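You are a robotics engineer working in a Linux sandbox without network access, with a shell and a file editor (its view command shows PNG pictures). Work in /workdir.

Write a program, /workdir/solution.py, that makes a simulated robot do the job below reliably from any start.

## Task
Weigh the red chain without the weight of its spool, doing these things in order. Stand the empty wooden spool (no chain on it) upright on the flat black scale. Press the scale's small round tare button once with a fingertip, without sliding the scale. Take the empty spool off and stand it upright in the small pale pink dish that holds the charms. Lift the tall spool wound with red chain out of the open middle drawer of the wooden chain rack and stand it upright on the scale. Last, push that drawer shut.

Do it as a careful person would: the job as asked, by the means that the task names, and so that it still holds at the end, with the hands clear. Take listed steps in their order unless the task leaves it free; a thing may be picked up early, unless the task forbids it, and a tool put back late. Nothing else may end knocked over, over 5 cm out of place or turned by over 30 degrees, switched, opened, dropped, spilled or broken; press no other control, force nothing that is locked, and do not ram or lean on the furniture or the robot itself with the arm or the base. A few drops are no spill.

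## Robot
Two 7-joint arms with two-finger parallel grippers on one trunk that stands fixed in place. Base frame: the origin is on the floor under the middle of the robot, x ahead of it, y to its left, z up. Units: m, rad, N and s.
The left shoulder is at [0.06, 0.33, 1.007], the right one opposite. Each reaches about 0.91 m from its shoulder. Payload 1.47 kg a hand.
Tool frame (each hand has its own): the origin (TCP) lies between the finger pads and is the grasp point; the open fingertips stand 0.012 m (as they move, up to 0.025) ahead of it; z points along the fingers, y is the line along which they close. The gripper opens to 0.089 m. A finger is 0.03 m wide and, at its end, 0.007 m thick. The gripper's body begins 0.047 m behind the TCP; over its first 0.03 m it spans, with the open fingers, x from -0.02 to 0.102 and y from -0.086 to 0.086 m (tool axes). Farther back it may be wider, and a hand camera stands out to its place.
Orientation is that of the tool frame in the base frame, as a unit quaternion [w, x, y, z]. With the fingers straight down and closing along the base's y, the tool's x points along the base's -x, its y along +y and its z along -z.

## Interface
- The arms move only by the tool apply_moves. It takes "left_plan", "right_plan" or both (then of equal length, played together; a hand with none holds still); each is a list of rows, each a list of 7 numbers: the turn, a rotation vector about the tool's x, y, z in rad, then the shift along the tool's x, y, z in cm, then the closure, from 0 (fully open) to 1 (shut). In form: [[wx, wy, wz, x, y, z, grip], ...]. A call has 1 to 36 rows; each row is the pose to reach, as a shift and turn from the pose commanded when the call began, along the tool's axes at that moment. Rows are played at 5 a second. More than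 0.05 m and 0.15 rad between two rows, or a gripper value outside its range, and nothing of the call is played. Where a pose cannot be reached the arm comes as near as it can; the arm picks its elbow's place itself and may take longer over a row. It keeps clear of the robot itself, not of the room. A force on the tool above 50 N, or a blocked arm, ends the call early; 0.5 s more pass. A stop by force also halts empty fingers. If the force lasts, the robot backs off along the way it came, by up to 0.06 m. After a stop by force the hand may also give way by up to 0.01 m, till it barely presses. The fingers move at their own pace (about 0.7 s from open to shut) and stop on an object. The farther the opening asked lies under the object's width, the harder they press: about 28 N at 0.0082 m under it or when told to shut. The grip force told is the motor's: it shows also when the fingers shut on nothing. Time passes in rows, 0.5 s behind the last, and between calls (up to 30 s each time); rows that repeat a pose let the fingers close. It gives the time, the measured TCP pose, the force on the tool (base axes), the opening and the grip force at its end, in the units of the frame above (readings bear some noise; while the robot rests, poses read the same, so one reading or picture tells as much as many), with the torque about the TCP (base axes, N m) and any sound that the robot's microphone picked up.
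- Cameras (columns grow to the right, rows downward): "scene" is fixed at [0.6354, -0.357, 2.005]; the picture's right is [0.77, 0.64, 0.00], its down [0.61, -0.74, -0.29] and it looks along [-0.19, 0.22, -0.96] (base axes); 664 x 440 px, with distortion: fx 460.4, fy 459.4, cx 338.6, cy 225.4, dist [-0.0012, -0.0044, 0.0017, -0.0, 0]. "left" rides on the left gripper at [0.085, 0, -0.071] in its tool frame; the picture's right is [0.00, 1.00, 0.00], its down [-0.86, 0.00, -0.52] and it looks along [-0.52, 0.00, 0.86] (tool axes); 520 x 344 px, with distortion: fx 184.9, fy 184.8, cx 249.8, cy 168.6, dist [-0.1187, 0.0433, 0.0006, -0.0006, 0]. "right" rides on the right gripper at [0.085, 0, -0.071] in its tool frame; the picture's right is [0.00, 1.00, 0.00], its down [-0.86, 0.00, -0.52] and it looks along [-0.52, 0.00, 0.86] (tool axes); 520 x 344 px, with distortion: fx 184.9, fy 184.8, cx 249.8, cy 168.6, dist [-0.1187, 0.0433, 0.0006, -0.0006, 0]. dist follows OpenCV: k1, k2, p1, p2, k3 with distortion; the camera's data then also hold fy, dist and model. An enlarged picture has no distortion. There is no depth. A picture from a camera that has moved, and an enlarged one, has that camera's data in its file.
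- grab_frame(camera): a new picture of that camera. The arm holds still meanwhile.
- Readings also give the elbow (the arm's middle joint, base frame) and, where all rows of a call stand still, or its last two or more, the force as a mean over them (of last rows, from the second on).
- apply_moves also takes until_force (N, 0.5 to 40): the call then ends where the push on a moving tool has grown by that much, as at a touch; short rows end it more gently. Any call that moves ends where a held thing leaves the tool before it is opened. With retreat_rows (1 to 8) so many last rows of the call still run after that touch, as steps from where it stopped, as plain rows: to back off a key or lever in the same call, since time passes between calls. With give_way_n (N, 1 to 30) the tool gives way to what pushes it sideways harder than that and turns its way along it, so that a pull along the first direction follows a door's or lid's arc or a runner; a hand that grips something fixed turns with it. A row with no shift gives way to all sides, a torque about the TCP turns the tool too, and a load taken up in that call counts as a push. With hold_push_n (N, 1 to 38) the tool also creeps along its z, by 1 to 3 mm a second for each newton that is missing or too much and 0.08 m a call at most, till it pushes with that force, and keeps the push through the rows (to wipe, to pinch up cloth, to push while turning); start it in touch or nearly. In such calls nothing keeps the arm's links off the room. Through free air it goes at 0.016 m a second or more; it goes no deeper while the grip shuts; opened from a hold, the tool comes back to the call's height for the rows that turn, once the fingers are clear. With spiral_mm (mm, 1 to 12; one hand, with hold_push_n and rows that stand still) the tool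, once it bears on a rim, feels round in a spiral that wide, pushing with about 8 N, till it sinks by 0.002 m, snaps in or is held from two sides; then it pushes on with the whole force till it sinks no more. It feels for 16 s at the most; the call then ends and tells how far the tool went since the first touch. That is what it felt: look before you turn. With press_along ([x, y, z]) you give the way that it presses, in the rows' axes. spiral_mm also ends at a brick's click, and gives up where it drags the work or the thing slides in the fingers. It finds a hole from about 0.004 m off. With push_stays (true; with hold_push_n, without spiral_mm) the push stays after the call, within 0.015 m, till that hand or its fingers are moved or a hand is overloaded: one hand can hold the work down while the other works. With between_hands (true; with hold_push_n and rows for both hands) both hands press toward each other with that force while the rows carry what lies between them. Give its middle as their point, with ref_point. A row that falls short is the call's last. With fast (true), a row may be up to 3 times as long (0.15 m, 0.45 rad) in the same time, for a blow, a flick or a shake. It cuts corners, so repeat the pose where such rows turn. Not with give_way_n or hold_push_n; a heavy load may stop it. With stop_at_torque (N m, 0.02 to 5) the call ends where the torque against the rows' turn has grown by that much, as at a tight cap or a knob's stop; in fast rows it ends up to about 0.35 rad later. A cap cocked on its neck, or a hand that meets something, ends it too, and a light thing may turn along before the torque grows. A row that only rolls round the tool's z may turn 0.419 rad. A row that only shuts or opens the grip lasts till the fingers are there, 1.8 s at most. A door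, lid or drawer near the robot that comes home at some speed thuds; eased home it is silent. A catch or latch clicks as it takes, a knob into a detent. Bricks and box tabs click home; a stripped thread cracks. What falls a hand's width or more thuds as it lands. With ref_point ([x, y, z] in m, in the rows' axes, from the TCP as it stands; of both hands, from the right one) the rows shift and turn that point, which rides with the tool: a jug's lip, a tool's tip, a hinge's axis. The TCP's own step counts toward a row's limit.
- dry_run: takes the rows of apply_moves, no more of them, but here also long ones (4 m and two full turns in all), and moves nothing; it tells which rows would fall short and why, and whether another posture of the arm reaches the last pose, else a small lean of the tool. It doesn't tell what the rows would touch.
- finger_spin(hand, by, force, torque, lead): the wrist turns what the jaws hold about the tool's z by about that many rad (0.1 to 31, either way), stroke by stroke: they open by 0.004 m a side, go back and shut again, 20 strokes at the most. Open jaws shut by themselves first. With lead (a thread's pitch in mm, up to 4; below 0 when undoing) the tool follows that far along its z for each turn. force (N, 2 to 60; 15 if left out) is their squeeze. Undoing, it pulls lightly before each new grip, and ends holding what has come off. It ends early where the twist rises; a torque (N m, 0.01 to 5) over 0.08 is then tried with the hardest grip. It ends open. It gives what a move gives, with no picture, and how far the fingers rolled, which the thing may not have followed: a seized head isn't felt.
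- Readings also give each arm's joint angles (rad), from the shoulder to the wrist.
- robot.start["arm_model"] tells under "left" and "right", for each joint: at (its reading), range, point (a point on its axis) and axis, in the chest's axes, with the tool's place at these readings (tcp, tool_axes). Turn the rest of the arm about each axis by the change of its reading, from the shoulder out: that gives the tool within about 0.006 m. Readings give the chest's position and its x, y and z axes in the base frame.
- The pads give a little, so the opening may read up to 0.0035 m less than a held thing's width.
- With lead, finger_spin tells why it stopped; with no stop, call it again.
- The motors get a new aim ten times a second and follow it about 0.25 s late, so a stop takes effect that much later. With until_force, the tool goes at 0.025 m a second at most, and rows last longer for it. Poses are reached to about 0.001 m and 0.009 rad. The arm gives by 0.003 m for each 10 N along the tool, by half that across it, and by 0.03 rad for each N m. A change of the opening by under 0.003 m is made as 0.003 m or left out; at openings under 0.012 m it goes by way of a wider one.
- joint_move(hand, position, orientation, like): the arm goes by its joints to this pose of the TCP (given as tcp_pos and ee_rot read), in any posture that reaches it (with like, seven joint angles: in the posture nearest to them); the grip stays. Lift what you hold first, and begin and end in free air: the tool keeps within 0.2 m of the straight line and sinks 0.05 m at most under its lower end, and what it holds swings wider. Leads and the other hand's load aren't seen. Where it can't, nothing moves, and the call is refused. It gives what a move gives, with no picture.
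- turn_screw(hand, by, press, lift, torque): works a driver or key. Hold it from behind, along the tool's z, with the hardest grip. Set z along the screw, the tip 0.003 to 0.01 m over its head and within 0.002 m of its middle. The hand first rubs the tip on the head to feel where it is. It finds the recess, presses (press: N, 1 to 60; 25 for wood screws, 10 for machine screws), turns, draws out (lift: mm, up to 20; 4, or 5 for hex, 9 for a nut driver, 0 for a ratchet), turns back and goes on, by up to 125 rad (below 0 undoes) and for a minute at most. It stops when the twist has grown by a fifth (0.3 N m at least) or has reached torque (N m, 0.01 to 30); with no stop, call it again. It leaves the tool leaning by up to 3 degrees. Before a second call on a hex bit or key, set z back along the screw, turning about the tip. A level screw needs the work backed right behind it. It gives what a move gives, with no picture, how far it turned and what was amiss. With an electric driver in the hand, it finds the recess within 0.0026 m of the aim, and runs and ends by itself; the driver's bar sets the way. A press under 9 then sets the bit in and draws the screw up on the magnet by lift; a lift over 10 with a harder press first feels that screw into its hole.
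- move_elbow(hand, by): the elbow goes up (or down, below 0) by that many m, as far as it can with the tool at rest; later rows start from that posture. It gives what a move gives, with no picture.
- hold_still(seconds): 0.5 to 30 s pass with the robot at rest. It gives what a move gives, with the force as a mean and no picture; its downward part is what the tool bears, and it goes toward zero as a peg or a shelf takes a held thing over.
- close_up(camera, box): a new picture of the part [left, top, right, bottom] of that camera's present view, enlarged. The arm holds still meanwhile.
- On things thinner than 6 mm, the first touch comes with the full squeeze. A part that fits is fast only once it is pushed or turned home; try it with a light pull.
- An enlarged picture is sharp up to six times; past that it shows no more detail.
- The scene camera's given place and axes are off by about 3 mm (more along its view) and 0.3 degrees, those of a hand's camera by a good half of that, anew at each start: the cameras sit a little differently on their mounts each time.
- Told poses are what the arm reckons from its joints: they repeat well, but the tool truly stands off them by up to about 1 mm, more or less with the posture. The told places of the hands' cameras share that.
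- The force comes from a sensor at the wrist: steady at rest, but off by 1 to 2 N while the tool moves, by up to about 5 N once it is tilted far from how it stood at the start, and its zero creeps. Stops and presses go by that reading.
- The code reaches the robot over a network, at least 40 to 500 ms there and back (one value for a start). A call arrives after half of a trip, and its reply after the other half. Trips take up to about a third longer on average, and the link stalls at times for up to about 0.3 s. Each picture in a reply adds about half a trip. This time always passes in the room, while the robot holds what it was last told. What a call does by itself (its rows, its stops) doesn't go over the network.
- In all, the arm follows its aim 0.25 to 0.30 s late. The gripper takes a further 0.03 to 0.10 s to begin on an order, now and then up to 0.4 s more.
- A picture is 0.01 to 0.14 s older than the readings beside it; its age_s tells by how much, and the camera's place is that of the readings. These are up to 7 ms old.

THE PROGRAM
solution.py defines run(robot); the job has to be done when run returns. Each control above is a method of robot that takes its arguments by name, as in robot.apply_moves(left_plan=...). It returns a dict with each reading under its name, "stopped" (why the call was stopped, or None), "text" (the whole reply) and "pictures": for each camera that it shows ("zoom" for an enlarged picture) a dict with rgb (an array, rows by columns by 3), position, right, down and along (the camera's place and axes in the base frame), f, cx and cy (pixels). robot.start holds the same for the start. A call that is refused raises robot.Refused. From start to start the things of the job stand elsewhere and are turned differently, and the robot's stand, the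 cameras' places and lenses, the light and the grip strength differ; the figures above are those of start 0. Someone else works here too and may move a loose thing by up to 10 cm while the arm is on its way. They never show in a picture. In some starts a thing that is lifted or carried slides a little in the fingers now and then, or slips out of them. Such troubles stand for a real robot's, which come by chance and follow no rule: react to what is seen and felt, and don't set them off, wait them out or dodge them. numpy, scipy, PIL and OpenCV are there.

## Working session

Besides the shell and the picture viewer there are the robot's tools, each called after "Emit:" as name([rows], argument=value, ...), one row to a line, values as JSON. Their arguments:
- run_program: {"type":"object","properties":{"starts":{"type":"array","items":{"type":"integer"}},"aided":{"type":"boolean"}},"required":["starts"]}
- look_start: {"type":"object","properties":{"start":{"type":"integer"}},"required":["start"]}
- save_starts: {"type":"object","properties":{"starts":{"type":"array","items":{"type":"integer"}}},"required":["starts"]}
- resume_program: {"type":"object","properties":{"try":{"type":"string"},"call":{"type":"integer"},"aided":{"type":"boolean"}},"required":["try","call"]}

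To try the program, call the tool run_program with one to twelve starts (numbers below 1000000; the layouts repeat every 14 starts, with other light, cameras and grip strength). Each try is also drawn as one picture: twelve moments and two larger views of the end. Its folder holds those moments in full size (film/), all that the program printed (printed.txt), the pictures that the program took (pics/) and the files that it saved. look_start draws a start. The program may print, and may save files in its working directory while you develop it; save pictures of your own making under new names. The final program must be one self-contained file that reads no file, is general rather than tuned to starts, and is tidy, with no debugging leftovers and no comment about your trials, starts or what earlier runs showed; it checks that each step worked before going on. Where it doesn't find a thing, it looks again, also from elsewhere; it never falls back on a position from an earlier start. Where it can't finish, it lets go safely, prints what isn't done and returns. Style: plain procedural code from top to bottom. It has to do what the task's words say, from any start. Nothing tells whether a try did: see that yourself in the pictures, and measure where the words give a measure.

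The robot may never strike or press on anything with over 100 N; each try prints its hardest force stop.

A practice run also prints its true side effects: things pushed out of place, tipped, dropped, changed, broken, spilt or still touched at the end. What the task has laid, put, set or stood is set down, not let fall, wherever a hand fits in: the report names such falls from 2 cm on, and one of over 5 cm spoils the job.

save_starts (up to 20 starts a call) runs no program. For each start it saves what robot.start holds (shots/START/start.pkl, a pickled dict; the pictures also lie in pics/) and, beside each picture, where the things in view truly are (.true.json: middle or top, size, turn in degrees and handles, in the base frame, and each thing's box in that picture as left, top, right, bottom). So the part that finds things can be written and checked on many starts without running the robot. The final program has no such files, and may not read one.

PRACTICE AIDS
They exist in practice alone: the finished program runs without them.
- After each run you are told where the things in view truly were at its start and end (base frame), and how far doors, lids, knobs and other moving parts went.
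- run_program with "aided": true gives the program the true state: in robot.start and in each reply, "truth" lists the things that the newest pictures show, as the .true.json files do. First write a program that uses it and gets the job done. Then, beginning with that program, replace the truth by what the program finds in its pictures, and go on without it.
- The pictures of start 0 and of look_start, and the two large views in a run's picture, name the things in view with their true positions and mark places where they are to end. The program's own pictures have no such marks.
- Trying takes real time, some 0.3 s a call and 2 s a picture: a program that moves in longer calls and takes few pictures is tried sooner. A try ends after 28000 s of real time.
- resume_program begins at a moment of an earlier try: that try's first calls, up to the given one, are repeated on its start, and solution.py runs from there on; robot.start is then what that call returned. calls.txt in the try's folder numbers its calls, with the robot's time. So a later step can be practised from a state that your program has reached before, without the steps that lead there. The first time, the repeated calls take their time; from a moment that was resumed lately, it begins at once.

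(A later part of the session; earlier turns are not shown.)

```bash
cd /workdir && cut -c1-210 runs/015_start25/log.txt
```

```text
  2    0.0 sight_rack [] [ 0.543 -0.046  0.94   0.005  0.   ] 2.1s
  3    0.0 SEE scene scale True pics 2-2 [ 0.617 -0.188  0.958  1.533  0.   ]   err [-5.  5.  9.] tilt 0 age 0
  4    0.0 SEE scene dish True pics 3-3 [ 0.731 -0.423  0.94   0.     0.   ]   err [-3.  7. -4.] tilt None age 0
  7    0.0 SEE scene empty True pics 4-6 [ 0.436 -0.466  0.961  0.     0.   ]   err [-4.  4. -1.] tilt 0 age 0
  7    0.0 plan_grip ['empty', 'scale'] ('right', array([ 0.436, -0.466,  0.982, -1.395,  0.349]), 0.048, np.float64(1.26)) 0.9s
  7    0.0 plan_route ['left'] True 0.7s
  8   13.0    move l 17 [ 0.289  0.349  1.287 -1.198  0.316] miss 1.6 F [-0.1  0.2  0. ] w 0.0888   
  9   17.1    move l 17 [0.281 0.485 1.247 0.613 0.437] miss 0.7 F [ 0.2 -0.2 -0.1] w 0.0888   
 10   18.9 plan_route ['right'] True 0.8s
 11   24.6    move r 21 [ 0.365 -0.352  1.16   0.757  0.169] miss 1.2 F [ 0.1 -0.3  0. ] w 0.048   
 12   29.4    move r 20 [ 0.431 -0.437  1.042 -1.394  0.347] miss 0.6 F [0.3 0.1 0. ] w 0.048   
 14   29.4 SEE right empty True pics 7-8 [ 0.439 -0.471  0.961  0.     0.   ] shift 5  err [-1. -1. -1.] tilt 0 age 29
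 14   29.4 plan_grip ['empty', 'scale'] ('right', array([ 0.439, -0.471,  0.982, -1.404,  0.349]), 0.048, np.float64(0.9)) 0.8s
 15   34.2    move r 7 [ 0.438 -0.471  1.004 -1.402  0.355] miss 1.8 F [0.4 0.  0. ] w 0.048   
 16   36.8    move r 9 [ 0.439 -0.471  0.983 -1.4    0.347] miss 1.4 F [ 0.3  0.  -0.1] w 0.048   
 18   40.9    move r 8 [ 0.439 -0.471  1.028 -1.409  0.346] miss 2.0 F [ 0.4 -0.2  0. ] w 0.0268   
 18   40.9 pick ['empty', 'scale'] True 24.7s
 18   40.9 plan_rest ['scale'] ('right', array([ 0.6  , -0.187,  1.   ,  0.259,  0.349]), True, np.float64(0.67)) 0.1s
 18   40.9 plan_route ['right'] True 1.8s
 19   45.6 SLIPPED [ 0.558 -0.399  1.026 -0.449  0.299] stopped in row 11 (right hand): the held thing left the tool; the commanded pose is now the measured one
 28   48.3 SEE scene empty False pics 9-16 [ 0.557 -0.398  0.961  0.     0.   ] shift 0 unsure err [45.  9.  7.] tilt 90 age 48
 28   48.3 plan_route ['right'] True 0.7s
 29   56.2    move r 11 [ 0.281 -0.485  1.247 -0.612  0.435] miss 1.0 F [ 0.8 -1.  -0.1] w 0.0   
 32   56.2 SEE scene empty True pics 17-19 [ 0.508 -0.402  0.953  2.272  1.567] shift 49 unsure err [-4.  5. -1.] tilt 90 age 56
 32   56.2 plan_grip ['empty', 'scale'] ('right', array([ 0.523, -0.421,  0.97 ,  5.414, -0.349]), 0.039, np.float64(0.82)) 1.1s
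 33   61.1 plan_route ['right'] True 0.7s
 34   64.5    move r 10 [ 0.504 -0.398  1.03  -0.868 -0.349] miss 0.7 F [-1.3  0.6  0. ] w 0.0389   
 36   64.5 likeness [] 0.13278677 0.0s
 36   64.5 SEE right empty True pics 20-21 [ 0.509 -0.406  0.951  2.27   1.635] shift 4  err [-3.  1. -3.] tilt 90 age 64
 36   64.5 plan_grip ['empty', 'scale'] ('right', array([ 0.507, -0.403,  0.969,  2.27 , -0.349]), 0.033, np.float64(1.71)) 0.5s
 37   67.5 plan_route ['right'] True 0.7s
 38   74.6    move r 28 [ 0.526 -0.427  1.029  2.268 -0.348] miss 1.0 F [ 0.7 -0.6  0. ] w 0.0329   
 40   74.6 SEE right empty True pics 22-23 [ 0.511 -0.405  0.954  2.26   1.55 ] shift 2  err [-1.  2.  0.] tilt 90 age 75
 40   74.6 plan_grip ['empty', 'scale'] ('right', array([ 0.496, -0.387,  0.973,  2.26 , -0.349]), 0.039, np.float64(1.01)) 0.8s
 42   81.6    move r 8 [ 0.496 -0.387  0.995  2.259 -0.344] miss 1.3 F [ 0.9 -0.6 -0.1] w 0.0389   
 43   84.2    move r 9 [ 0.496 -0.387  0.972  2.259 -0.352] miss 1.1 F [ 0.8 -0.5  0. ] w 0.0389   
 45   88.1    move r 8 [ 0.496 -0.387  1.02   2.259 -0.349] miss 0.5 F [ 0.7 -0.7 -0.1] w 0.0271   
 45   88.1 pick ['empty', 'scale'] True 37.0s
 45   88.1 plan_rest ['scale'] ('right', array([ 0.595, -0.205,  1.003,  1.306,  1.222]), True, np.float64(0.84)) 0.1s
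 45   88.1 plan_route ['right'] True 1.7s
 46   94.6    move r 20 [ 0.582 -0.247  1.032  1.311  1.215] miss 3.1 F [-1.1 -0.6 -0.4] w 0.0271   
 47   94.6 SEE right scale True pics 24-24 [ 0.624 -0.191  0.958  1.53   0.   ] shift 7  err [2. 2. 9.] tilt 0 age 95
 47   94.6    in hand off [ 0.4  0.6 -0.2] tilt 3 age 95
 47   94.6 plan_rest ['scale'] ('right', array([ 0.601, -0.207,  1.003,  1.298,  1.222]), True, np.float64(0.84)) 0.1s
 48   97.3    move r 5 [ 0.601 -0.207  1.032  1.297  1.227] miss 1.5 F [-1.1 -0.5 -0.3] w 0.0271   
 49   99.2    move r 6 [ 0.6   -0.209  1.015  1.299  1.227] miss 2.1 F [-1.2 -0.4 -0.2] w 0.0271   
 50  102.9    move r 23 [ 0.6   -0.208  1.004  1.298  1.221] miss 11.0 F [-0.7 -0.1  0.6] w 0.0271 stopped in row 15 (right hand): the forc  
 52  107.0    move r 9 [ 0.594 -0.236  1.063  1.295  1.223] miss 1.6 F [-1.3 -0.2 -0.3] w 0.0389   
 54  107.0 SEE right empty True pics 25-26 [ 0.606 -0.188  0.979  0.     0.   ] shift 2  err [ 0.  0. -1.] tilt 0 age 107
 54  107.0 plan_press [] ('right', array([ 0.715, -0.136,  0.988,  0.635,  0.436]), np.float64(1.33)) 0.0s
 55  109.9 plan_route ['right'] True 0.8s
 56  113.6    move r 11 [ 0.691 -0.153  1.048  0.637  0.438] miss 1.4 F [ 0.2 -0.9  0. ] w 0.0888   
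 57  113.6 SEE right scale True pics 27-27 [ 0.623 -0.195  0.958  1.536  0.   ] shift 4  err [ 1. -2.  9.] tilt 0 age 114
 57  113.6 plan_press [] ('right', array([ 0.714, -0.139,  0.988,  0.63 ,  0.436]), np.float64(1.17)) 0.1s
 59  113.6 shows_zero ['right'] False 1.9s
 61  119.9    move r 10 [ 0.714 -0.139  0.996  0.636  0.432] miss 2.5 F [ 0.5 -0.8  0.1] w 0.0   
 62  124.7    move r 18 [ 0.714 -0.139  0.998  0.636  0.432] miss 2.8 F [ 0.5 -1.1 -0.1] w 0.0  CLICK 
 63  126.8    move r 7 [ 0.69  -0.157  1.048  0.625  0.438] miss 1.3 F [ 0.7 -1.   0.1] w 0.0   
 64  128.8 plan_grip ['empty', 'dish'] ('right', array([ 0.606, -0.188,  1.   ,  0.254,  0.349]), 0.048, np.float64(0.85)) 0.3s
 65  130.9 plan_route ['right'] True 0.6s
 66  133.6    move r 7 [ 0.578 -0.195  1.06   0.255  0.349] miss 0.4 F [ 0.7 -1.   0.1] w 0.048   
 68  133.6 SEE right empty True pics 30-31 [ 0.606 -0.189  0.979  0.     0.   ] shift 1  err [ 0. -1. -1.] tilt 0 age 134
 68  133.6 plan_grip ['empty', 'dish'] ('right', array([ 0.607, -0.189,  1.   ,  0.252,  0.349]), 0.048, np.float64(0.76)) 0.3s
 69  138.0    move r 7 [ 0.606 -0.189  1.022  0.255  0.347] miss 1.2 F [ 0.8 -1.  -0.1] w 0.048   
 70  140.6    move r 9 [ 0.607 -0.189  1.     0.246  0.348] miss 1.5 F [ 0.7 -0.8  0.1] w 0.048   
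 72  144.3    move r 6 [ 0.606 -0.189  1.029  0.255  0.347] miss 1.2 F [ 0.6 -0.9 -0.2] w 0.0268   
 72  144.3 pick ['empty', 'dish'] True 16.9s
 72  144.3 plan_rest ['dish'] ('right', array([ 0.731, -0.423,  0.988, -0.139,  0.349]), True, np.float64(1.08)) 0.0s
 72  144.3 plan_route ['right'] True 1.8s
 73  150.0    move r 16 [ 0.687 -0.418  1.029 -0.141  0.352] miss 1.3 F [ 1.  -0.8 -0.1] w 0.0268   
 74  150.0 SEE right dish True pics 32-32 [ 0.734 -0.431  0.94   0.     0.   ] shift 8  err [ -0.  -1. -12.] tilt 0 age 150
 74  150.0    in hand off [-0.7  0.6  0.7] tilt 1 age 150
 74  150.0 plan_rest ['dish'] ('right', array([ 0.734, -0.431,  0.988, -0.149,  0.349]), True, np.float64(1.1)) 0.0s
 75  152.5    move r 6 [ 0.734 -0.43   1.028 -0.149  0.353] miss 1.5 F [ 1.2 -1.  -0.1] w 0.0268   
 76  155.0    move r 9 [ 0.734 -0.431  0.999 -0.149  0.353] miss 1.2 F [ 1.1 -0.9  0. ] w 0.0268   
 77  159.0    move r 23 [ 0.735 -0.431  0.988 -0.15   0.34 ] miss 12.2 F [ 0.9 -0.8  0.3] w 0.0268 stopped in row 16 (right hand): the forc  
 79  163.3    move r 9 [ 0.703 -0.426  1.048 -0.14   0.357] miss 3.6 F [ 1.2 -0.9  0.1] w 0.0484   
 81  163.3 SEE right empty True pics 33-34 [ 0.734 -0.432  0.967  0.     0.   ] shift 1  err [ 0. -2. -1.] tilt 0 age 163
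 82  166.0 plan_route ['right'] True 0.5s
 83  171.5    move r 21 [0.427 0.125 1.255 0.003 0.732] miss 3.9 F [ 1.9 -1.6  0.3] w 0.0883   
 85  171.5 SEE right red True pics 35-36 [0.548 0.101 1.102 0.    0.   ]   err [ 2. -1. -7.] tilt 0 age 172
 85  171.5 plan_grip ['red', 'scale'] ('right', array([0.55 , 0.101, 1.131, 0.005, 0.349]), 0.039, np.float64(0.58)) 0.3s
 86  175.1 plan_route ['right'] True 0.9s
 87  177.4    move r 4 [0.431 0.1   1.254 0.003 0.732] miss 1.2 F [ 1.8 -1.4  0. ] w 0.0391   
 89  177.4 SEE right red True pics 37-38 [0.548 0.101 1.102 0.    0.   ] shift 0  err [ 2. -1. -7.] tilt 0 age 177
 89  177.4 plan_grip ['red', 'scale'] ('right', array([0.55 , 0.101, 1.131, 0.005, 0.349]), 0.039, np.float64(0.57)) 0.3s
 91  188.6    move r 21 [0.55  0.102 1.152 0.006 0.346] miss 2.1 F [ 1.  -0.9 -0.1] w 0.0391   
 92  190.9    move r 8 [0.55  0.101 1.132 0.006 0.354] miss 2.1 F [ 1.1 -0.8 -0.1] w 0.0391   
 94  194.0    move r 4 [0.55  0.101 1.153 0.007 0.346] miss 1.5 F [ 1.  -1.1 -0.2] w 0.0268   
 95  199.0    move r 21 [ 0.544 -0.131  1.209  0.006  0.557] miss 0.9 F [ 1.7 -1.4 -0.3] w 0.0268   
 95  199.0 pick ['red', 'scale'] True 29.0s
 95  199.0 plan_rest ['scale'] ('right', array([ 0.608, -0.193,  1.009,  0.244,  0.349]), True, np.float64(0.55)) 0.1s
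 95  199.0 plan_route ['right'] True 1.9s
 96  204.5    move r 14 [ 0.564 -0.204  1.039  0.244  0.354] miss 1.2 F [ 0.8 -1.1 -0.2] w 0.0268   
 97  204.5 SEE right scale True pics 40-40 [ 0.623 -0.194  0.958  1.529  0.   ] shift 0  err [ 1. -1.  9.] tilt 0 age 204
 97  204.5    in hand off [-0.9 -0.1  7.1] tilt 1 age 204
 97  204.5 plan_rest ['scale'] ('right', array([ 0.608, -0.193,  1.009,  0.245,  0.349]), True, np.float64(0.55)) 0.1s
 98  207.2    move r 5 [ 0.608 -0.193  1.037  0.242  0.35 ] miss 1.5 F [ 1.1 -1.1 -0.5] w 0.0268   
 99  209.2    move r 6 [ 0.608 -0.193  1.022  0.242  0.35 ] miss 1.1 F [ 1.1 -1.  -0.2] w 0.0268   
100  212.9    move r 24 [ 0.608 -0.193  1.011  0.243  0.345] miss 12.7 F [ 1.2 -1.   0.2] w 0.0268 stopped in row 15 (right hand): the forc  
102  217.0    move r 9 [ 0.579 -0.2    1.069  0.251  0.347] miss 1.8 F [ 0.9 -0.9 -0.5] w 0.0384   
104  217.0 SEE right red True pics 41-42 [ 0.605 -0.193  0.979  0.     0.   ] shift 1  err [ 1. -1. -8.] tilt 0 age 217
104  217.0 plan_push [] ('right', [array([ 0.395, -0.02 ,  1.139,  0.004,  1.047]), array([ 0.55 , -0.019,  1.139,  0.004,  1.047]), array([ 0.585, -0.019,  1.139,  0.004,  1.047])]) 0.1s
105  219.9 plan_route ['right'] True 0.6s
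106  224.1    move r 14 [ 0.395 -0.021  1.138  0.001  1.049] miss 1.7 F [ 2.4 -2.1 -0.2] w 0.0   
107  231.2    move r 21 [ 0.55  -0.018  1.14   0.003  1.044] miss 2.2 F [ 0.7 -2.5 -0.2] w 0.0   
108  234.4    move r 19 [ 0.568 -0.019  1.139  0.001  1.047] miss 18.1 F [ 1.  -2.7  0.5] w 0.0 stopped in row 12 (right hand): the forc CLICK 
109  238.4    move r 16 [ 0.396 -0.021  1.138  0.013  1.05 ] miss 3.2 F [ 2.5 -2.2 -0.3] w 0.0   
109  238.4 plan_route ['right'] True 0.8s
110  244.1    move r 20 [ 0.28  -0.484  1.246 -0.611  0.437] miss 1.3 F [ 1.4 -0.9 -0.3] w 0.0   
111  244.1 drawer_out [] None 1.5s
112  244.1 SEE scene dish True pics 44-44 [ 0.732 -0.424  0.94   0.     0.   ] shift 7  err [-2.  6. -4.] tilt None age 244
114  244.1 SEE scene empty True pics 45-46 [ 0.73  -0.426  0.967  0.     0.   ] shift 8  err [-4.  4. -1.] tilt 0 age 244
115  244.1 SEE scene scale True pics 47-47 [ 0.617 -0.188  0.958  1.524  0.   ] shift 9  err [-5.  5.  9.] tilt 0 age 244
117  244.1 SEE scene red True pics 48-49 [ 0.599 -0.189  0.979  0.     0.   ] shift 7  err [-5.  3. -8.] tilt 0 age 244
117  244.1 END {'rack': array([ 0.549, -0.046,  0.94 ,  0.004,  0.   ]), 'drawer': array([ 0.674, -0.046,  0.94 ,  0.004,  0.   ]), 'scale': array([ 0.617, -0.188,  0.958,  1.524,  0.   ]), 'dish': array([ 0.73
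```

View /workdir/runs/015_start25/film.png

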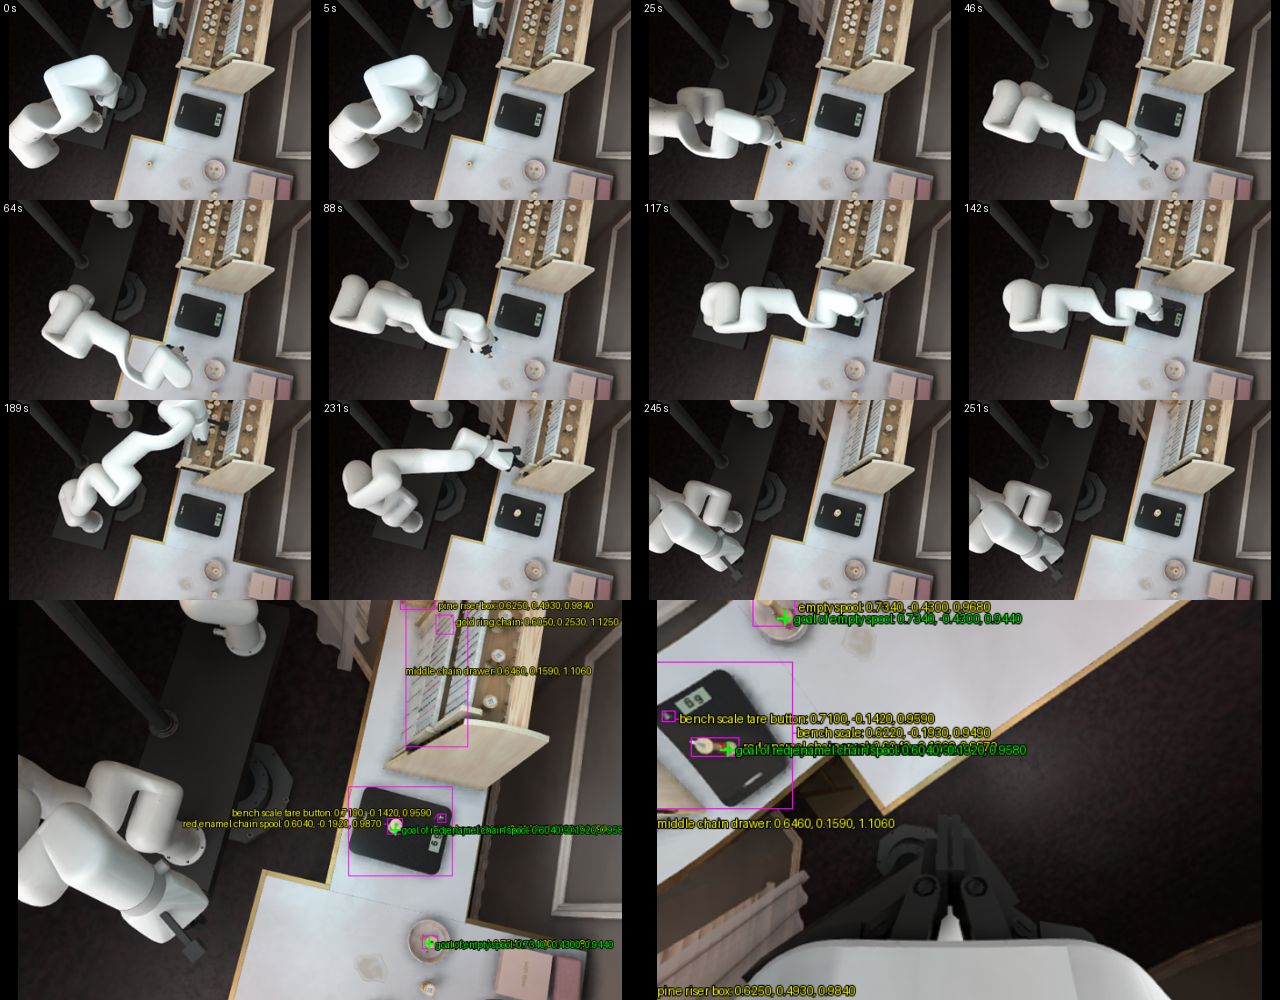

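Emit:
run_program(starts=[28,29,30,31,32,33,34,35,36,37,38,40], aided=true)

```text
start 28: the program ran to its end; ended at 195 s after 92 calls; force stops 0; side effects: none; picture: runs/016_start28/film.png
truly, at the start (base frame, m): empty spool middle [0.477, -0.414, 0.962], turned -57.0 degrees; bench scale pan top [0.685, -0.162, 0.958], turned 91.0 degrees; bench scale tare button middle [0.788, -0.106, 0.959], slid to -0.0 (shut 0.0, open 0.002); charm dish top [0.701, -0.33, 0.944], turned 63.0 degrees; red enamel chain spool middle [0.596, 0.152, 1.109], turned -90.0 degrees; middle chain drawer middle [0.571, 0.209, 1.106], slid to 0.125 (shut 0.0, open 0.125); bench scale middle [0.703, -0.162, 0.949], turned 91.0 degrees; green bead chain middle [0.529, 0.105, 1.123]; blue enamel chain middle [0.529, 0.125, 1.124]; red enamel chain middle [0.53, 0.145, 1.125]; rainbow enamel chain middle [0.53, 0.165, 1.127]; green enamel chain middle [0.53, 0.204, 1.126]; gold figaro chain middle [0.53, 0.223, 1.125]; gold rolo chain middle [0.529, 0.243, 1.124]; gold wheat chain middle [0.53, 0.265, 1.127]; pink bead chain spool middle [0.63, 0.097, 1.102], turned -90.0 degrees
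truly, at the end (base frame, m): empty spool middle [0.701, -0.329, 0.968], turned -85.0 degrees; bench scale pan top [0.685, -0.162, 0.958], turned 91.0 degrees; bench scale tare button middle [0.788, -0.106, 0.959], slid to -0.0 (shut 0.0, open 0.002); charm dish top [0.701, -0.33, 0.944], turned 63.0 degrees; red enamel chain spool middle [0.662, -0.162, 0.987], turned -109.0 degrees; middle chain drawer middle [0.696, 0.209, 1.106], slid to -0.0 (shut 0.0, open 0.125); bench scale middle [0.703, -0.162, 0.949], turned 91.0 degrees; white glass pot middle [0.597, 0.55, 1.072], turned -90.0 degrees; double gold curb chain middle [0.655, 0.364, 1.128]; gold rope chain middle [0.689, 0.367, 1.246]; small gold paperclip chain middle [0.69, 0.347, 1.248]; gold ring chain middle [0.655, 0.303, 1.125]; two-tone chain middle [0.69, 0.326, 1.248]; gold oval chain middle [0.688, 0.306, 1.239]
truly, parts that move: bench scale tare button slides from 0 (shut) to 2 (open) mm: -0 at the start, -0 to -0 on the way, -0 at the end; middle chain drawer slides from 0 (shut) to 125 (open) mm: 125 at the start, -0 to 125 on the way, -0 at the end; bottom chain drawer slides from 0 (shut) to 125 (open) mm: 0 at the start, 0 to 0 on the way, 0 at the end
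Done.

start 29: the program ran to its end; ended at 237 s after 106 calls; force stops 0; side effects: none; picture: runs/016_start29/film.png
truly, at the start (base frame, m): empty spool middle [0.486, -0.643, 0.962], turned -53.0 degrees; bench scale pan top [0.774, -0.361, 0.958], turned -29.0 degrees; bench scale tare button middle [0.772, -0.479, 0.959], slid to -0.0 (shut 0.0, open 0.002); charm dish top [0.61, -0.653, 0.944], turned -94.0 degrees; red enamel chain spool middle [0.646, 0.052, 1.109], turned -90.0 degrees; middle chain drawer middle [0.621, 0.109, 1.106], slid to 0.125 (shut 0.0, open 0.125); bench scale middle [0.765, -0.377, 0.949], turned -29.0 degrees; double gold curb chain middle [0.58, 0.264, 1.128]; gold ring chain middle [0.58, 0.204, 1.125]; gold wheat chain middle [0.58, 0.165, 1.127]; gold rolo chain middle [0.579, 0.143, 1.124]; gold figaro chain middle [0.58, 0.123, 1.125]; gold bar chain spool middle [0.644, 0.26, 1.102], turned -90.0 degrees; green enamel chain middle [0.58, 0.104, 1.126]; posy of silk roses middle [0.663, 0.451, 1.121], turned -90.0 degrees; gold ring chain spool middle [0.65, 0.223, 1.102], turned -90.0 degrees
truly, at the end (base frame, m): empty spool middle [0.61, -0.654, 0.968], turned 45.0 degrees; bench scale pan top [0.774, -0.361, 0.958], turned -29.0 degrees; bench scale tare button middle [0.772, -0.479, 0.959], slid to -0.0 (shut 0.0, open 0.002); charm dish top [0.61, -0.653, 0.944], turned -94.0 degrees; red enamel chain spool middle [0.774, -0.363, 0.987], turned -99.0 degrees; middle chain drawer middle [0.746, 0.109, 1.106], slid to -0.0 (shut 0.0, open 0.125); bench scale middle [0.765, -0.377, 0.949], turned -29.0 degrees; posy of silk roses middle [0.663, 0.451, 1.121], turned -90.0 degrees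; white glass pot middle [0.647, 0.45, 1.072], turned -90.0 degrees
truly, parts that move: bench scale tare button slides from 0 (shut) to 2 (open) mm: -0 at the start, -0 to -0 on the way, -0 at the end; middle chain drawer slides from 0 (shut) to 125 (open) mm: 125 at the start, -0 to 125 on the way, -0 at the end; bottom chain drawer slides from 0 (shut) to 125 (open) mm: 0 at the start, 0 to 0 on the way, 0 at the end; top chain drawer slides from 0 (shut) to 125 (open) mm: 0 at the start, 0 to 0 on the way, 0 at the end
Done.

start 30: the program ran to its end; ended at 207 s after 90 calls; force stops 0; side effects: none; picture: runs/016_start30/film.png
truly, at the start (base frame, m): empty spool middle [0.59, -0.421, 0.962], turned -18.0 degrees; bench scale pan top [0.715, -0.158, 0.958], turned 10.0 degrees; bench scale tare button middle [0.787, -0.251, 0.959], slid to -0.0 (shut 0.0, open 0.002); charm dish top [0.732, -0.433, 0.944], turned -27.0 degrees; red enamel chain spool middle [0.696, 0.102, 1.109], turned -90.0 degrees; middle chain drawer middle [0.671, 0.159, 1.106], slid to 0.125 (shut 0.0, open 0.125); bench scale middle [0.718, -0.176, 0.949], turned 10.0 degrees; green bead chain middle [0.629, 0.055, 1.123]; blue enamel chain middle [0.629, 0.075, 1.124]; red enamel chain middle [0.63, 0.095, 1.125]; rainbow enamel chain middle [0.63, 0.115, 1.127]; green enamel chain middle [0.63, 0.154, 1.126]; gold figaro chain middle [0.63, 0.173, 1.125]; gold rolo chain middle [0.629, 0.193, 1.124]; gold wheat chain middle [0.63, 0.215, 1.127]; gold ring chain middle [0.63, 0.254, 1.125]
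truly, at the end (base frame, m): empty spool middle [0.734, -0.43, 0.968], turned 35.0 degrees; bench scale pan top [0.715, -0.158, 0.958], turned 10.0 degrees; bench scale tare button middle [0.787, -0.251, 0.959], slid to -0.0 (shut 0.0, open 0.002); charm dish top [0.732, -0.433, 0.944], turned -27.0 degrees; red enamel chain spool middle [0.688, -0.161, 0.987], turned -129.0 degrees; middle chain drawer middle [0.796, 0.159, 1.106], slid to 0.0 (shut 0.0, open 0.125); bench scale middle [0.718, -0.176, 0.949], turned 10.0 degrees
truly, parts that move: bench scale tare button slides from 0 (shut) to 2 (open) mm: -0 at the start, -0 to -0 on the way, -0 at the end; middle chain drawer slides from 0 (shut) to 125 (open) mm: 125 at the start, -0 to 125 on the way, 0 at the end
Done.

start 31: the program ran to its end; ended at 193 s after 89 calls; force stops 0; side effects: none; picture: runs/016_start31/film.png
truly, at the start (base frame, m): empty spool middle [0.497, -0.336, 0.962], turned -172.0 degrees; bench scale pan top [0.594, 0.042, 0.958], turned 81.0 degrees; bench scale tare button middle [0.706, 0.079, 0.959], slid to -0.0 (shut 0.0, open 0.002); charm dish top [0.857, -0.156, 0.944], turned 33.0 degrees; red enamel chain spool middle [0.596, 0.352, 1.109], turned -90.0 degrees; middle chain drawer middle [0.571, 0.409, 1.106], slid to 0.125 (shut 0.0, open 0.125); bench scale middle [0.612, 0.039, 0.949], turned 81.0 degrees; green bead chain middle [0.529, 0.305, 1.123]; blue enamel chain middle [0.529, 0.325, 1.124]; red enamel chain middle [0.53, 0.345, 1.125]; rainbow enamel chain middle [0.53, 0.365, 1.127]; green enamel chain middle [0.53, 0.404, 1.126]; gold figaro chain middle [0.53, 0.423, 1.125]; gold rolo chain middle [0.53, 0.443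, 1.124]; pink bead chain spool middle [0.63, 0.297, 1.102], turned -90.0 degrees; gold wheat chain middle [0.53, 0.465, 1.127]
truly, at the end (base frame, m): empty spool middle [0.857, -0.153, 0.968], turned 131.0 degrees; bench scale pan top [0.594, 0.042, 0.958], turned 81.0 degrees; bench scale tare button middle [0.706, 0.079, 0.959], slid to -0.0 (shut 0.0, open 0.002); charm dish top [0.857, -0.156, 0.944], turned 33.0 degrees; red enamel chain spool middle [0.595, 0.041, 0.987], turned -118.0 degrees; middle chain drawer middle [0.696, 0.409, 1.106], slid to -0.0 (shut 0.0, open 0.125); bench scale middle [0.612, 0.039, 0.949], turned 81.0 degrees; double gold cable chain middle [0.687, 0.466, 1.232]; gold oval chain middle [0.688, 0.506, 1.239]; white marquise chain middle [0.689, 0.486, 1.245]; double paperclip chain middle [0.689, 0.447, 1.246]; two-tone chain middle [0.69, 0.526, 1.248]; gold twist chain middle [0.689, 0.426, 1.246]; small gold paperclip chain middle [0.69, 0.547, 1.248]; gold rope chain middle [0.689, 0.567, 1.246]; long oval chain middle [0.689, 0.368, 1.245]
truly, parts that move: bench scale tare button slides from 0 (shut) to 2 (open) mm: -0 at the start, -0 to -0 on the way, -0 at the end; middle chain drawer slides from 0 (shut) to 125 (open) mm: 125 at the start, -0 to 125 on the way, -0 at the end
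Done.

start 32: the program ran to its end; ended at 203 s after 90 calls; force stops 0; side effects: none; picture: runs/016_start32/film.png
truly, at the start (base frame, m): empty spool middle [0.712, -0.081, 0.962], turned -15.0 degrees; bench scale pan top [0.6, 0.327, 0.958], turned -132.0 degrees; bench scale tare button middle [0.486, 0.355, 0.959], slid to -0.0 (shut 0.0, open 0.002); charm dish top [0.637, 0.053, 0.944], turned 133.0 degrees; red enamel chain spool middle [0.385, 0.529, 1.109], turned -45.0 degrees; middle chain drawer middle [0.327, 0.552, 1.106], slid to 0.125 (shut 0.0, open 0.125); bench scale middle [0.587, 0.339, 0.949], turned -132.0 degrees; blue enamel chain middle [0.356, 0.463, 1.124]; red enamel chain middle [0.343, 0.477, 1.125]; green bead chain middle [0.37, 0.449, 1.123]; rainbow enamel chain middle [0.329, 0.491, 1.127]; pink bead chain middle [0.384, 0.435, 1.124]; turquoise bead chain middle [0.398, 0.422, 1.125]; gold paperclip chain middle [0.315, 0.506, 1.127]; green enamel chain middle [0.301, 0.519, 1.126]; garnet bead chain middle [0.412, 0.407, 1.124]
truly, at the end (base frame, m): empty spool middle [0.638, 0.056, 0.968], turned 41.0 degrees; bench scale pan top [0.6, 0.327, 0.958], turned -132.0 degrees; bench scale tare button middle [0.486, 0.355, 0.959], slid to -0.0 (shut 0.0, open 0.002); charm dish top [0.637, 0.053, 0.944], turned 133.0 degrees; red enamel chain spool middle [0.6, 0.329, 0.987], turned -51.0 degrees; middle chain drawer middle [0.415, 0.64, 1.106], slid to -0.0 (shut 0.0, open 0.125); bench scale middle [0.587, 0.339, 0.949], turned -132.0 degrees; gold heart chain middle [0.412, 0.633, 1.244]; gold disc chain middle [0.426, 0.62, 1.248]; long oval chain middle [0.439, 0.606, 1.245];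 gold twist chain middle [0.398, 0.647, 1.246]; chunky paperclip chain middle [0.455, 0.591, 1.248]; green enamel chain middle [0.39, 0.607, 1.126]; double paperclip chain middle [0.384, 0.662, 1.246]; gold figaro chain middle [0.376, 0.621, 1.125]; double gold cable chain middle [0.368, 0.674, 1.232]
truly, parts that move: bench scale tare button slides from 0 (shut) to 2 (open) mm: -0 at the start, -0 to -0 on the way, -0 at the end; middle chain drawer slides from 0 (shut) to 125 (open) mm: 125 at the start, -0 to 125 on the way, -0 at the end
Done.

start 33: the program ran to its end; ended at 208 s after 88 calls; force stops 0; side effects: none; picture: runs/016_start33/film.png
truly, at the start (base frame, m): empty spool middle [0.499, -0.332, 0.962], turned 133.0 degrees; bench scale pan top [0.765, -0.054, 0.958], turned -36.0 degrees; bench scale tare button middle [0.747, -0.17, 0.959], slid to -0.0 (shut 0.0, open 0.002); charm dish top [0.804, -0.286, 0.944], turned -26.0 degrees; red enamel chain spool middle [0.596, 0.252, 1.109], turned -90.0 degrees; middle chain drawer middle [0.571, 0.309, 1.106], slid to 0.125 (shut 0.0, open 0.125); bench scale middle [0.754, -0.068, 0.949], turned -36.0 degrees; green bead chain middle [0.529, 0.205, 1.123]; blue enamel chain middle [0.529, 0.225, 1.124]; red enamel chain middle [0.53, 0.245, 1.125]; rainbow enamel chain middle [0.53, 0.265, 1.127]; green enamel chain middle [0.53, 0.304, 1.126]; gold figaro chain middle [0.53, 0.323, 1.125]; gold rolo chain middle [0.53, 0.343, 1.124]; pink bead chain spool middle [0.63, 0.197, 1.102], turned -90.0 degrees; gold wheat chain middle [0.53, 0.365, 1.127]
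truly, at the end (base frame, m): empty spool middle [0.807, -0.284, 0.968], turned 107.0 degrees; bench scale pan top [0.765, -0.054, 0.958], turned -36.0 degrees; bench scale tare button middle [0.747, -0.17, 0.959], slid to -0.0 (shut 0.0, open 0.002); charm dish top [0.804, -0.286, 0.944], turned -26.0 degrees; red enamel chain spool middle [0.74, -0.055, 0.987], turned -100.0 degrees; middle chain drawer middle [0.696, 0.309, 1.106], slid to -0.0 (shut 0.0, open 0.125); bench scale middle [0.754, -0.068, 0.949], turned -36.0 degrees; gold heart chain middle [0.689, 0.306, 1.244]
truly, parts that move: bench scale tare button slides from 0 (shut) to 2 (open) mm: -0 at the start, -0 to -0 on the way, -0 at the end; middle chain drawer slides from 0 (shut) to 125 (open) mm: 125 at the start, -0 to 125 on the way, -0 at the end
Done.

start 34: the program ran to its end; ended at 192 s after 89 calls; force stops 0; side effects: none; picture: runs/016_start34/film.png
truly, at the start (base frame, m): empty spool middle [0.488, -0.265, 0.962], turned -140.0 degrees; bench scale pan top [0.782, 0.121, 0.958], turned -61.0 degrees; bench scale tare button middle [0.718, 0.022, 0.959], slid to -0.0 (shut 0.0, open 0.002); charm dish top [0.834, -0.125, 0.944], turned 99.0 degrees; red enamel chain spool middle [0.646, 0.402, 1.109], turned -90.0 degrees; middle chain drawer middle [0.621, 0.459, 1.106], slid to 0.125 (shut 0.0, open 0.125); bench scale middle [0.766, 0.112, 0.949], turned -61.0 degrees; green bead chain middle [0.579, 0.355, 1.123]; blue enamel chain middle [0.579, 0.375, 1.124]; red enamel chain middle [0.58, 0.395, 1.125]; rainbow enamel chain middle [0.58, 0.415, 1.127]
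truly, at the end (base frame, m): empty spool middle [0.832, -0.123, 0.968], turned -59.0 degrees; bench scale pan top [0.782, 0.121, 0.958], turned -61.0 degrees; bench scale tare button middle [0.718, 0.022, 0.959], slid to -0.0 (shut 0.0, open 0.002); charm dish top [0.834, -0.125, 0.944], turned 99.0 degrees; red enamel chain spool middle [0.786, 0.119, 0.987], turned -106.0 degrees; middle chain drawer middle [0.746, 0.459, 1.106], slid to -0.0 (shut 0.0, open 0.125); bench scale middle [0.766, 0.112, 0.949], turned -61.0 degrees
truly, parts that move: bench scale tare button slides from 0 (shut) to 2 (open) mm: -0 at the start, -0 to -0 on the way, -0 at the end; middle chain drawer slides from 0 (shut) to 125 (open) mm: 125 at the start, -0 to 125 on the way, -0 at the end; bottom chain drawer slides from 0 (shut) to 125 (open) mm: 0 at the start, 0 to 0 on the way, 0 at the end
Done.

start 35: the program ran to its end; ended at 118 s after 93 calls; force stops 0; side effects: none; picture: runs/016_start35/film.png
truly, at the start (base frame, m): empty spool middle [0.481, -0.198, 0.962], turned -154.0 degrees; bench scale pan top [0.783, 0.088, 0.958], turned -81.0 degrees; bench scale tare button middle [0.689, 0.017, 0.959], slid to -0.0 (shut 0.0, open 0.002); charm dish top [0.67, -0.17, 0.944], turned -115.0 degrees; red enamel chain spool middle [0.596, 0.352, 1.109], turned -90.0 degrees; middle chain drawer middle [0.571, 0.409, 1.106], slid to 0.125 (shut 0.0, open 0.125); bench scale middle [0.765, 0.085, 0.949], turned -81.0 degrees; pink bead chain middle [0.53, 0.286, 1.124]; green bead chain middle [0.529, 0.305, 1.123]; blue enamel chain middle [0.529, 0.325, 1.124]; red enamel chain middle [0.53, 0.345, 1.125]; rainbow enamel chain middle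 [0.53, 0.365, 1.127]; green enamel chain middle [0.53, 0.404, 1.126]; gold figaro chain middle [0.53, 0.423, 1.125]; gold rolo chain middle [0.53, 0.443, 1.124]; large gold paperclip chain middle [0.69, 0.249, 1.248]
truly, at the end (base frame, m): empty spool middle [0.699, 0.128, 0.98], turned -32.0 degrees; bench scale pan top [0.783, 0.088, 0.958], turned -81.0 degrees; bench scale tare button middle [0.689, 0.017, 0.959], slid to -0.0 (shut 0.0, open 0.002); charm dish top [0.67, -0.17, 0.944], turned -115.0 degrees; red enamel chain spool middle [0.596, 0.352, 1.109], turned -90.0 degrees; middle chain drawer middle [0.571, 0.409, 1.106], slid to 0.125 (shut 0.0, open 0.125); bench scale middle [0.765, 0.085, 0.949], turned -81.0 degrees; gold wheat chain middle [0.53, 0.465, 1.127]; gold ring chain middle [0.53, 0.503, 1.125]; gold rolo chain middle [0.53, 0.443, 1.124]; fine gold chain middle [0.53, 0.544, 1.124]; gold figaro chain middle [0.53, 0.423, 1.125]; double gold curb chain middle [0.53, 0.564, 1.128]; green enamel chain middle [0.53, 0.404, 1.126]; rainbow enamel chain middle [0.53, 0.365, 1.127]; red enamel chain middle [0.53, 0.345, 1.125]
truly, parts that move: bench scale tare button slides from 0 (shut) to 2 (open) mm: -0 at the start, -0 to -0 on the way, -0 at the end; middle chain drawer slides from 0 (shut) to 125 (open) mm: 125 at the start, 125 to 125 on the way, 125 at the end
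Stopped: the empty spool can't be seen well enough. Not done: stand the empty spool in the dish, stand the red spool on the scale, shut the drawer, check the spools.

start 36: the program ran to its end; ended at 24 s after 9 calls; force stops 0; side effects: none; picture: runs/016_start36/film.png
truly, at the start (base frame, m): empty spool middle [0.754, 0.056, 0.962], turned -143.0 degrees; bench scale pan top [0.6, 0.387, 0.958], turned 49.0 degrees; bench scale tare button middle [0.714, 0.36, 0.959], slid to -0.0 (shut 0.0, open 0.002); charm dish top [0.862, 0.339, 0.944], turned 51.0 degrees; red enamel chain spool middle [0.42, 0.564, 1.109], turned -45.0 degrees; middle chain drawer middle [0.362, 0.587, 1.106], slid to 0.125 (shut 0.0, open 0.125); bench scale middle [0.613, 0.375, 0.949], turned 49.0 degrees; green bead chain middle [0.406, 0.484, 1.123]; blue enamel chain middle [0.392, 0.498, 1.124]; red enamel chain middle [0.378, 0.512, 1.125]; rainbow enamel chain middle [0.364, 0.527, 1.127]; gold paperclip chain middle [0.35, 0.541, 1.127]; green enamel chain middle [0.337, 0.554, 1.126]; gold figaro chain middle [0.323, 0.567, 1.125]; gold rolo chain middle [0.309, 0.581, 1.124]; gold wheat chain middle [0.294, 0.597, 1.127]
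truly, at the end (base frame, m): empty spool middle [0.754, 0.056, 0.962], turned -143.0 degrees; bench scale pan top [0.6, 0.387, 0.958], turned 49.0 degrees; bench scale tare button middle [0.714, 0.36, 0.959], slid to -0.0 (shut 0.0, open 0.002); charm dish top [0.862, 0.339, 0.944], turned 51.0 degrees; red enamel chain spool middle [0.42, 0.564, 1.109], turned -45.0 degrees; middle chain drawer middle [0.362, 0.587, 1.106], slid to 0.125 (shut 0.0, open 0.125); bench scale middle [0.613, 0.375, 0.949], turned 49.0 degrees; gold paperclip chain middle [0.35, 0.541, 1.127]; green enamel chain middle [0.337, 0.554, 1.126]; rainbow enamel chain middle [0.364, 0.527, 1.127]; gold figaro chain middle [0.323, 0.567, 1.125]; red enamel chain middle [0.378, 0.512, 1.125]; gold rolo chain middle [0.309, 0.581, 1.124]; gold wheat chain middle [0.294, 0.597, 1.127]; blue enamel chain middle [0.392, 0.498, 1.124]; gold cable chain middle [0.28, 0.61, 1.126]
truly, parts that move: bench scale tare button slides from 0 (shut) to 2 (open) mm: -0 at the start, -0 to -0 on the way, -0 at the end; middle chain drawer slides from 0 (shut) to 125 (open) mm: 125 at the start, 125 to 125 on the way, 125 at the end
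Stopped: no hand can bring the empty spool to the scale. Not done: stand the empty spool on the scale, press the tare button, stand the empty spool in the dish, stand the red spool on the scale, shut the drawer, check the spools.

start 37: the program ran to its end; ended at 201 s after 89 calls; force stops 0; side effects: none; picture: runs/016_start37/film.png
truly, at the start (base frame, m): empty spool middle [0.654, -0.044, 0.962], turned 90.0 degrees; bench scale pan top [0.684, 0.313, 0.958], turned 19.0 degrees; bench scale tare button middle [0.77, 0.233, 0.959], slid to -0.0 (shut 0.0, open 0.002); charm dish top [0.814, -0.073, 0.944], turned 16.0 degrees; red enamel chain spool middle [0.385, 0.458, 1.109], turned -45.0 degrees; middle chain drawer middle [0.326, 0.481, 1.106], slid to 0.125 (shut 0.0, open 0.125); bench scale middle [0.69, 0.296, 0.949], turned 19.0 degrees; turquoise bead chain middle [0.398, 0.352, 1.125]; pink bead chain middle [0.384, 0.365, 1.124]; green bead chain middle [0.37, 0.378, 1.123]; garnet bead chain middle [0.412, 0.337, 1.124]; blue enamel chain middle [0.356, 0.392, 1.124]; red enamel chain middle [0.343, 0.406, 1.125]; rainbow enamel chain middle [0.329, 0.421, 1.127]; gold paperclip chain middle [0.314, 0.435, 1.127]; green enamel chain middle [0.301, 0.448, 1.126]
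truly, at the end (base frame, m): empty spool middle [0.814, -0.074, 0.968], turned 124.0 degrees; bench scale pan top [0.684, 0.313, 0.958], turned 19.0 degrees; bench scale tare button middle [0.77, 0.233, 0.959], slid to -0.0 (shut 0.0, open 0.002); charm dish top [0.814, -0.073, 0.944], turned 16.0 degrees; red enamel chain spool middle [0.685, 0.313, 0.987], turned -32.0 degrees; middle chain drawer middle [0.415, 0.569, 1.106], slid to 0.0 (shut 0.0, open 0.125); bench scale middle [0.69, 0.296, 0.949], turned 19.0 degrees; gold heart chain middle [0.412, 0.562, 1.244]; gold disc chain middle [0.425, 0.55, 1.248]; long oval chain middle [0.439, 0.536, 1.245]; gold rolo chain middle [0.362, 0.564, 1.124]; gold wheat chain middle [0.346, 0.58, 1.127]; gold figaro chain middle [0.376, 0.55, 1.125]; green enamel chain middle [0.39, 0.537, 1.126]; gold cable chain middle [0.333, 0.593, 1.126]; gold ring chain middle [0.319, 0.607, 1.125]
truly, parts that move: bench scale tare button slides from 0 (shut) to 2 (open) mm: -0 at the start, -0 to -0 on the way, -0 at the end; middle chain drawer slides from 0 (shut) to 125 (open) mm: 125 at the start, -0 to 125 on the way, 0 at the end
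Done.

start 38: the program ran to its end; ended at 233 s after 91 calls; force stops 0; side effects: none; picture: runs/016_start38/film.png
truly, at the start (base frame, m): empty spool middle [0.791, 0.048, 0.962], turned -65.0 degrees; bench scale pan top [0.667, 0.33, 0.958], turned -126.0 degrees; bench scale tare button middle [0.551, 0.346, 0.959], slid to -0.0 (shut 0.0, open 0.002); charm dish top [0.714, -0.031, 0.944], turned 75.0 degrees; red enamel chain spool middle [0.42, 0.494, 1.109], turned -45.0 degrees; middle chain drawer middle [0.362, 0.516, 1.106], slid to 0.125 (shut 0.0, open 0.125); bench scale middle [0.653, 0.34, 0.949], turned -126.0 degrees; green bead chain middle [0.406, 0.413, 1.123]; red enamel chain middle [0.378, 0.442, 1.125]; rainbow enamel chain middle [0.364, 0.456, 1.127]; gold paperclip chain middle [0.35, 0.471, 1.127]; green enamel chain middle [0.337, 0.483, 1.126]; gold figaro chain middle [0.323, 0.497, 1.125]; gold rolo chain middle [0.309, 0.511, 1.124]; gold wheat chain middle [0.294, 0.527, 1.127]; gold cable chain middle [0.28, 0.54, 1.126]
truly, at the end (base frame, m): empty spool middle [0.716, -0.035, 0.968], turned -68.0 degrees; bench scale pan top [0.667, 0.33, 0.958], turned -126.0 degrees; bench scale tare button middle [0.551, 0.346, 0.959], slid to -0.0 (shut 0.0, open 0.002); charm dish top [0.714, -0.031, 0.944], turned 75.0 degrees; red enamel chain spool middle [0.668, 0.33, 0.987], turned -30.0 degrees; middle chain drawer middle [0.45, 0.605, 1.106], slid to -0.0 (shut 0.0, open 0.125); bench scale middle [0.653, 0.34, 0.949], turned -126.0 degrees; double gold cable chain middle [0.404, 0.639, 1.232]; double paperclip chain middle [0.419, 0.626, 1.246]; gold twist chain middle [0.433, 0.612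, 1.246]; gold heart chain middle [0.447, 0.597, 1.244]; white marquise chain middle [0.391, 0.654, 1.245]; gold rolo chain middle [0.397, 0.599, 1.124]; gold wheat chain middle [0.382, 0.615, 1.127]; gold figaro chain middle [0.411, 0.585, 1.125]; gold disc chain middle [0.461, 0.585, 1.248]
truly, parts that move: bench scale tare button slides from 0 (shut) to 2 (open) mm: -0 at the start, -0 to -0 on the way, -0 at the end; middle chain drawer slides from 0 (shut) to 125 (open) mm: 125 at the start, -0 to 125 on the way, -0 at the end; bottom chain drawer slides from 0 (shut) to 125 (open) mm: 0 at the start, 0 to 0 on the way, 0 at the end
Done.

start 40: the program ran to its end; ended at 250 s after 108 calls; force stops 0; side effects: none; picture: runs/016_start40/film.png
truly, at the start (base frame, m): empty spool middle [0.461, -0.319, 0.962], turned -114.0 degrees; bench scale pan top [0.79, -0.086, 0.958], turned 177.0 degrees; bench scale tare button middle [0.741, 0.021, 0.959], slid to -0.0 (shut 0.0, open 0.002); charm dish top [0.449, -0.21, 0.944], turned -63.0 degrees; red enamel chain spool middle [0.596, 0.352, 1.109], turned -90.0 degrees; middle chain drawer middle [0.571, 0.409, 1.106], slid to 0.125 (shut 0.0, open 0.125); bench scale middle [0.791, -0.068, 0.949], turned 177.0 degrees; green bead chain middle [0.529, 0.305, 1.123]; blue enamel chain middle [0.529, 0.325, 1.124]; red enamel chain middle [0.53, 0.345, 1.125]; rainbow enamel chain middle [0.53, 0.365, 1.127]; gold flower charm middle [0.435, -0.209, 0.945], turned 177.0 degrees; charm dish middle [0.449, -0.21, 0.952], turned -63.0 degrees; silver star charm middle [0.457, -0.198, 0.945], turned 57.0 degrees; green enamel chain middle [0.53, 0.404, 1.126]; gold figaro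 chain middle [0.53, 0.423, 1.125]
truly, at the end (base frame, m): empty spool middle [0.45, -0.206, 0.968], turned 162.0 degrees; bench scale pan top [0.79, -0.086, 0.958], turned 177.0 degrees; bench scale tare button middle [0.741, 0.021, 0.959], slid to -0.0 (shut 0.0, open 0.002); charm dish top [0.449, -0.21, 0.944], turned -63.0 degrees; red enamel chain spool middle [0.78, -0.094, 0.987], turned -86.0 degrees; middle chain drawer middle [0.696, 0.409, 1.106], slid to -0.0 (shut 0.0, open 0.125); bench scale middle [0.791, -0.068, 0.949], turned 177.0 degrees; double gold cable chain middle [0.687, 0.466, 1.232]; gold oval chain middle [0.688, 0.506, 1.239]; white marquise chain middle [0.689, 0.486, 1.245]; double paperclip chain middle [0.689, 0.447, 1.246]; two-tone chain middle [0.69, 0.526, 1.248]; gold twist chain middle [0.689, 0.426, 1.246]; small gold paperclip chain middle [0.69, 0.547, 1.248]; gold heart chain middle [0.689, 0.406, 1.244]; gold rope chain middle [0.689, 0.567, 1.246]
truly, parts that move: bench scale tare button slides from 0 (shut) to 2 (open) mm: -0 at the start, -0 to -0 on the way, -0 at the end; middle chain drawer slides from 0 (shut) to 125 (open) mm: 125 at the start, -0 to 125 on the way, -0 at the end; bottom chain drawer slides from 0 (shut) to 125 (open) mm: 0 at the start, 0 to 0 on the way, 0 at the end
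Done.
```

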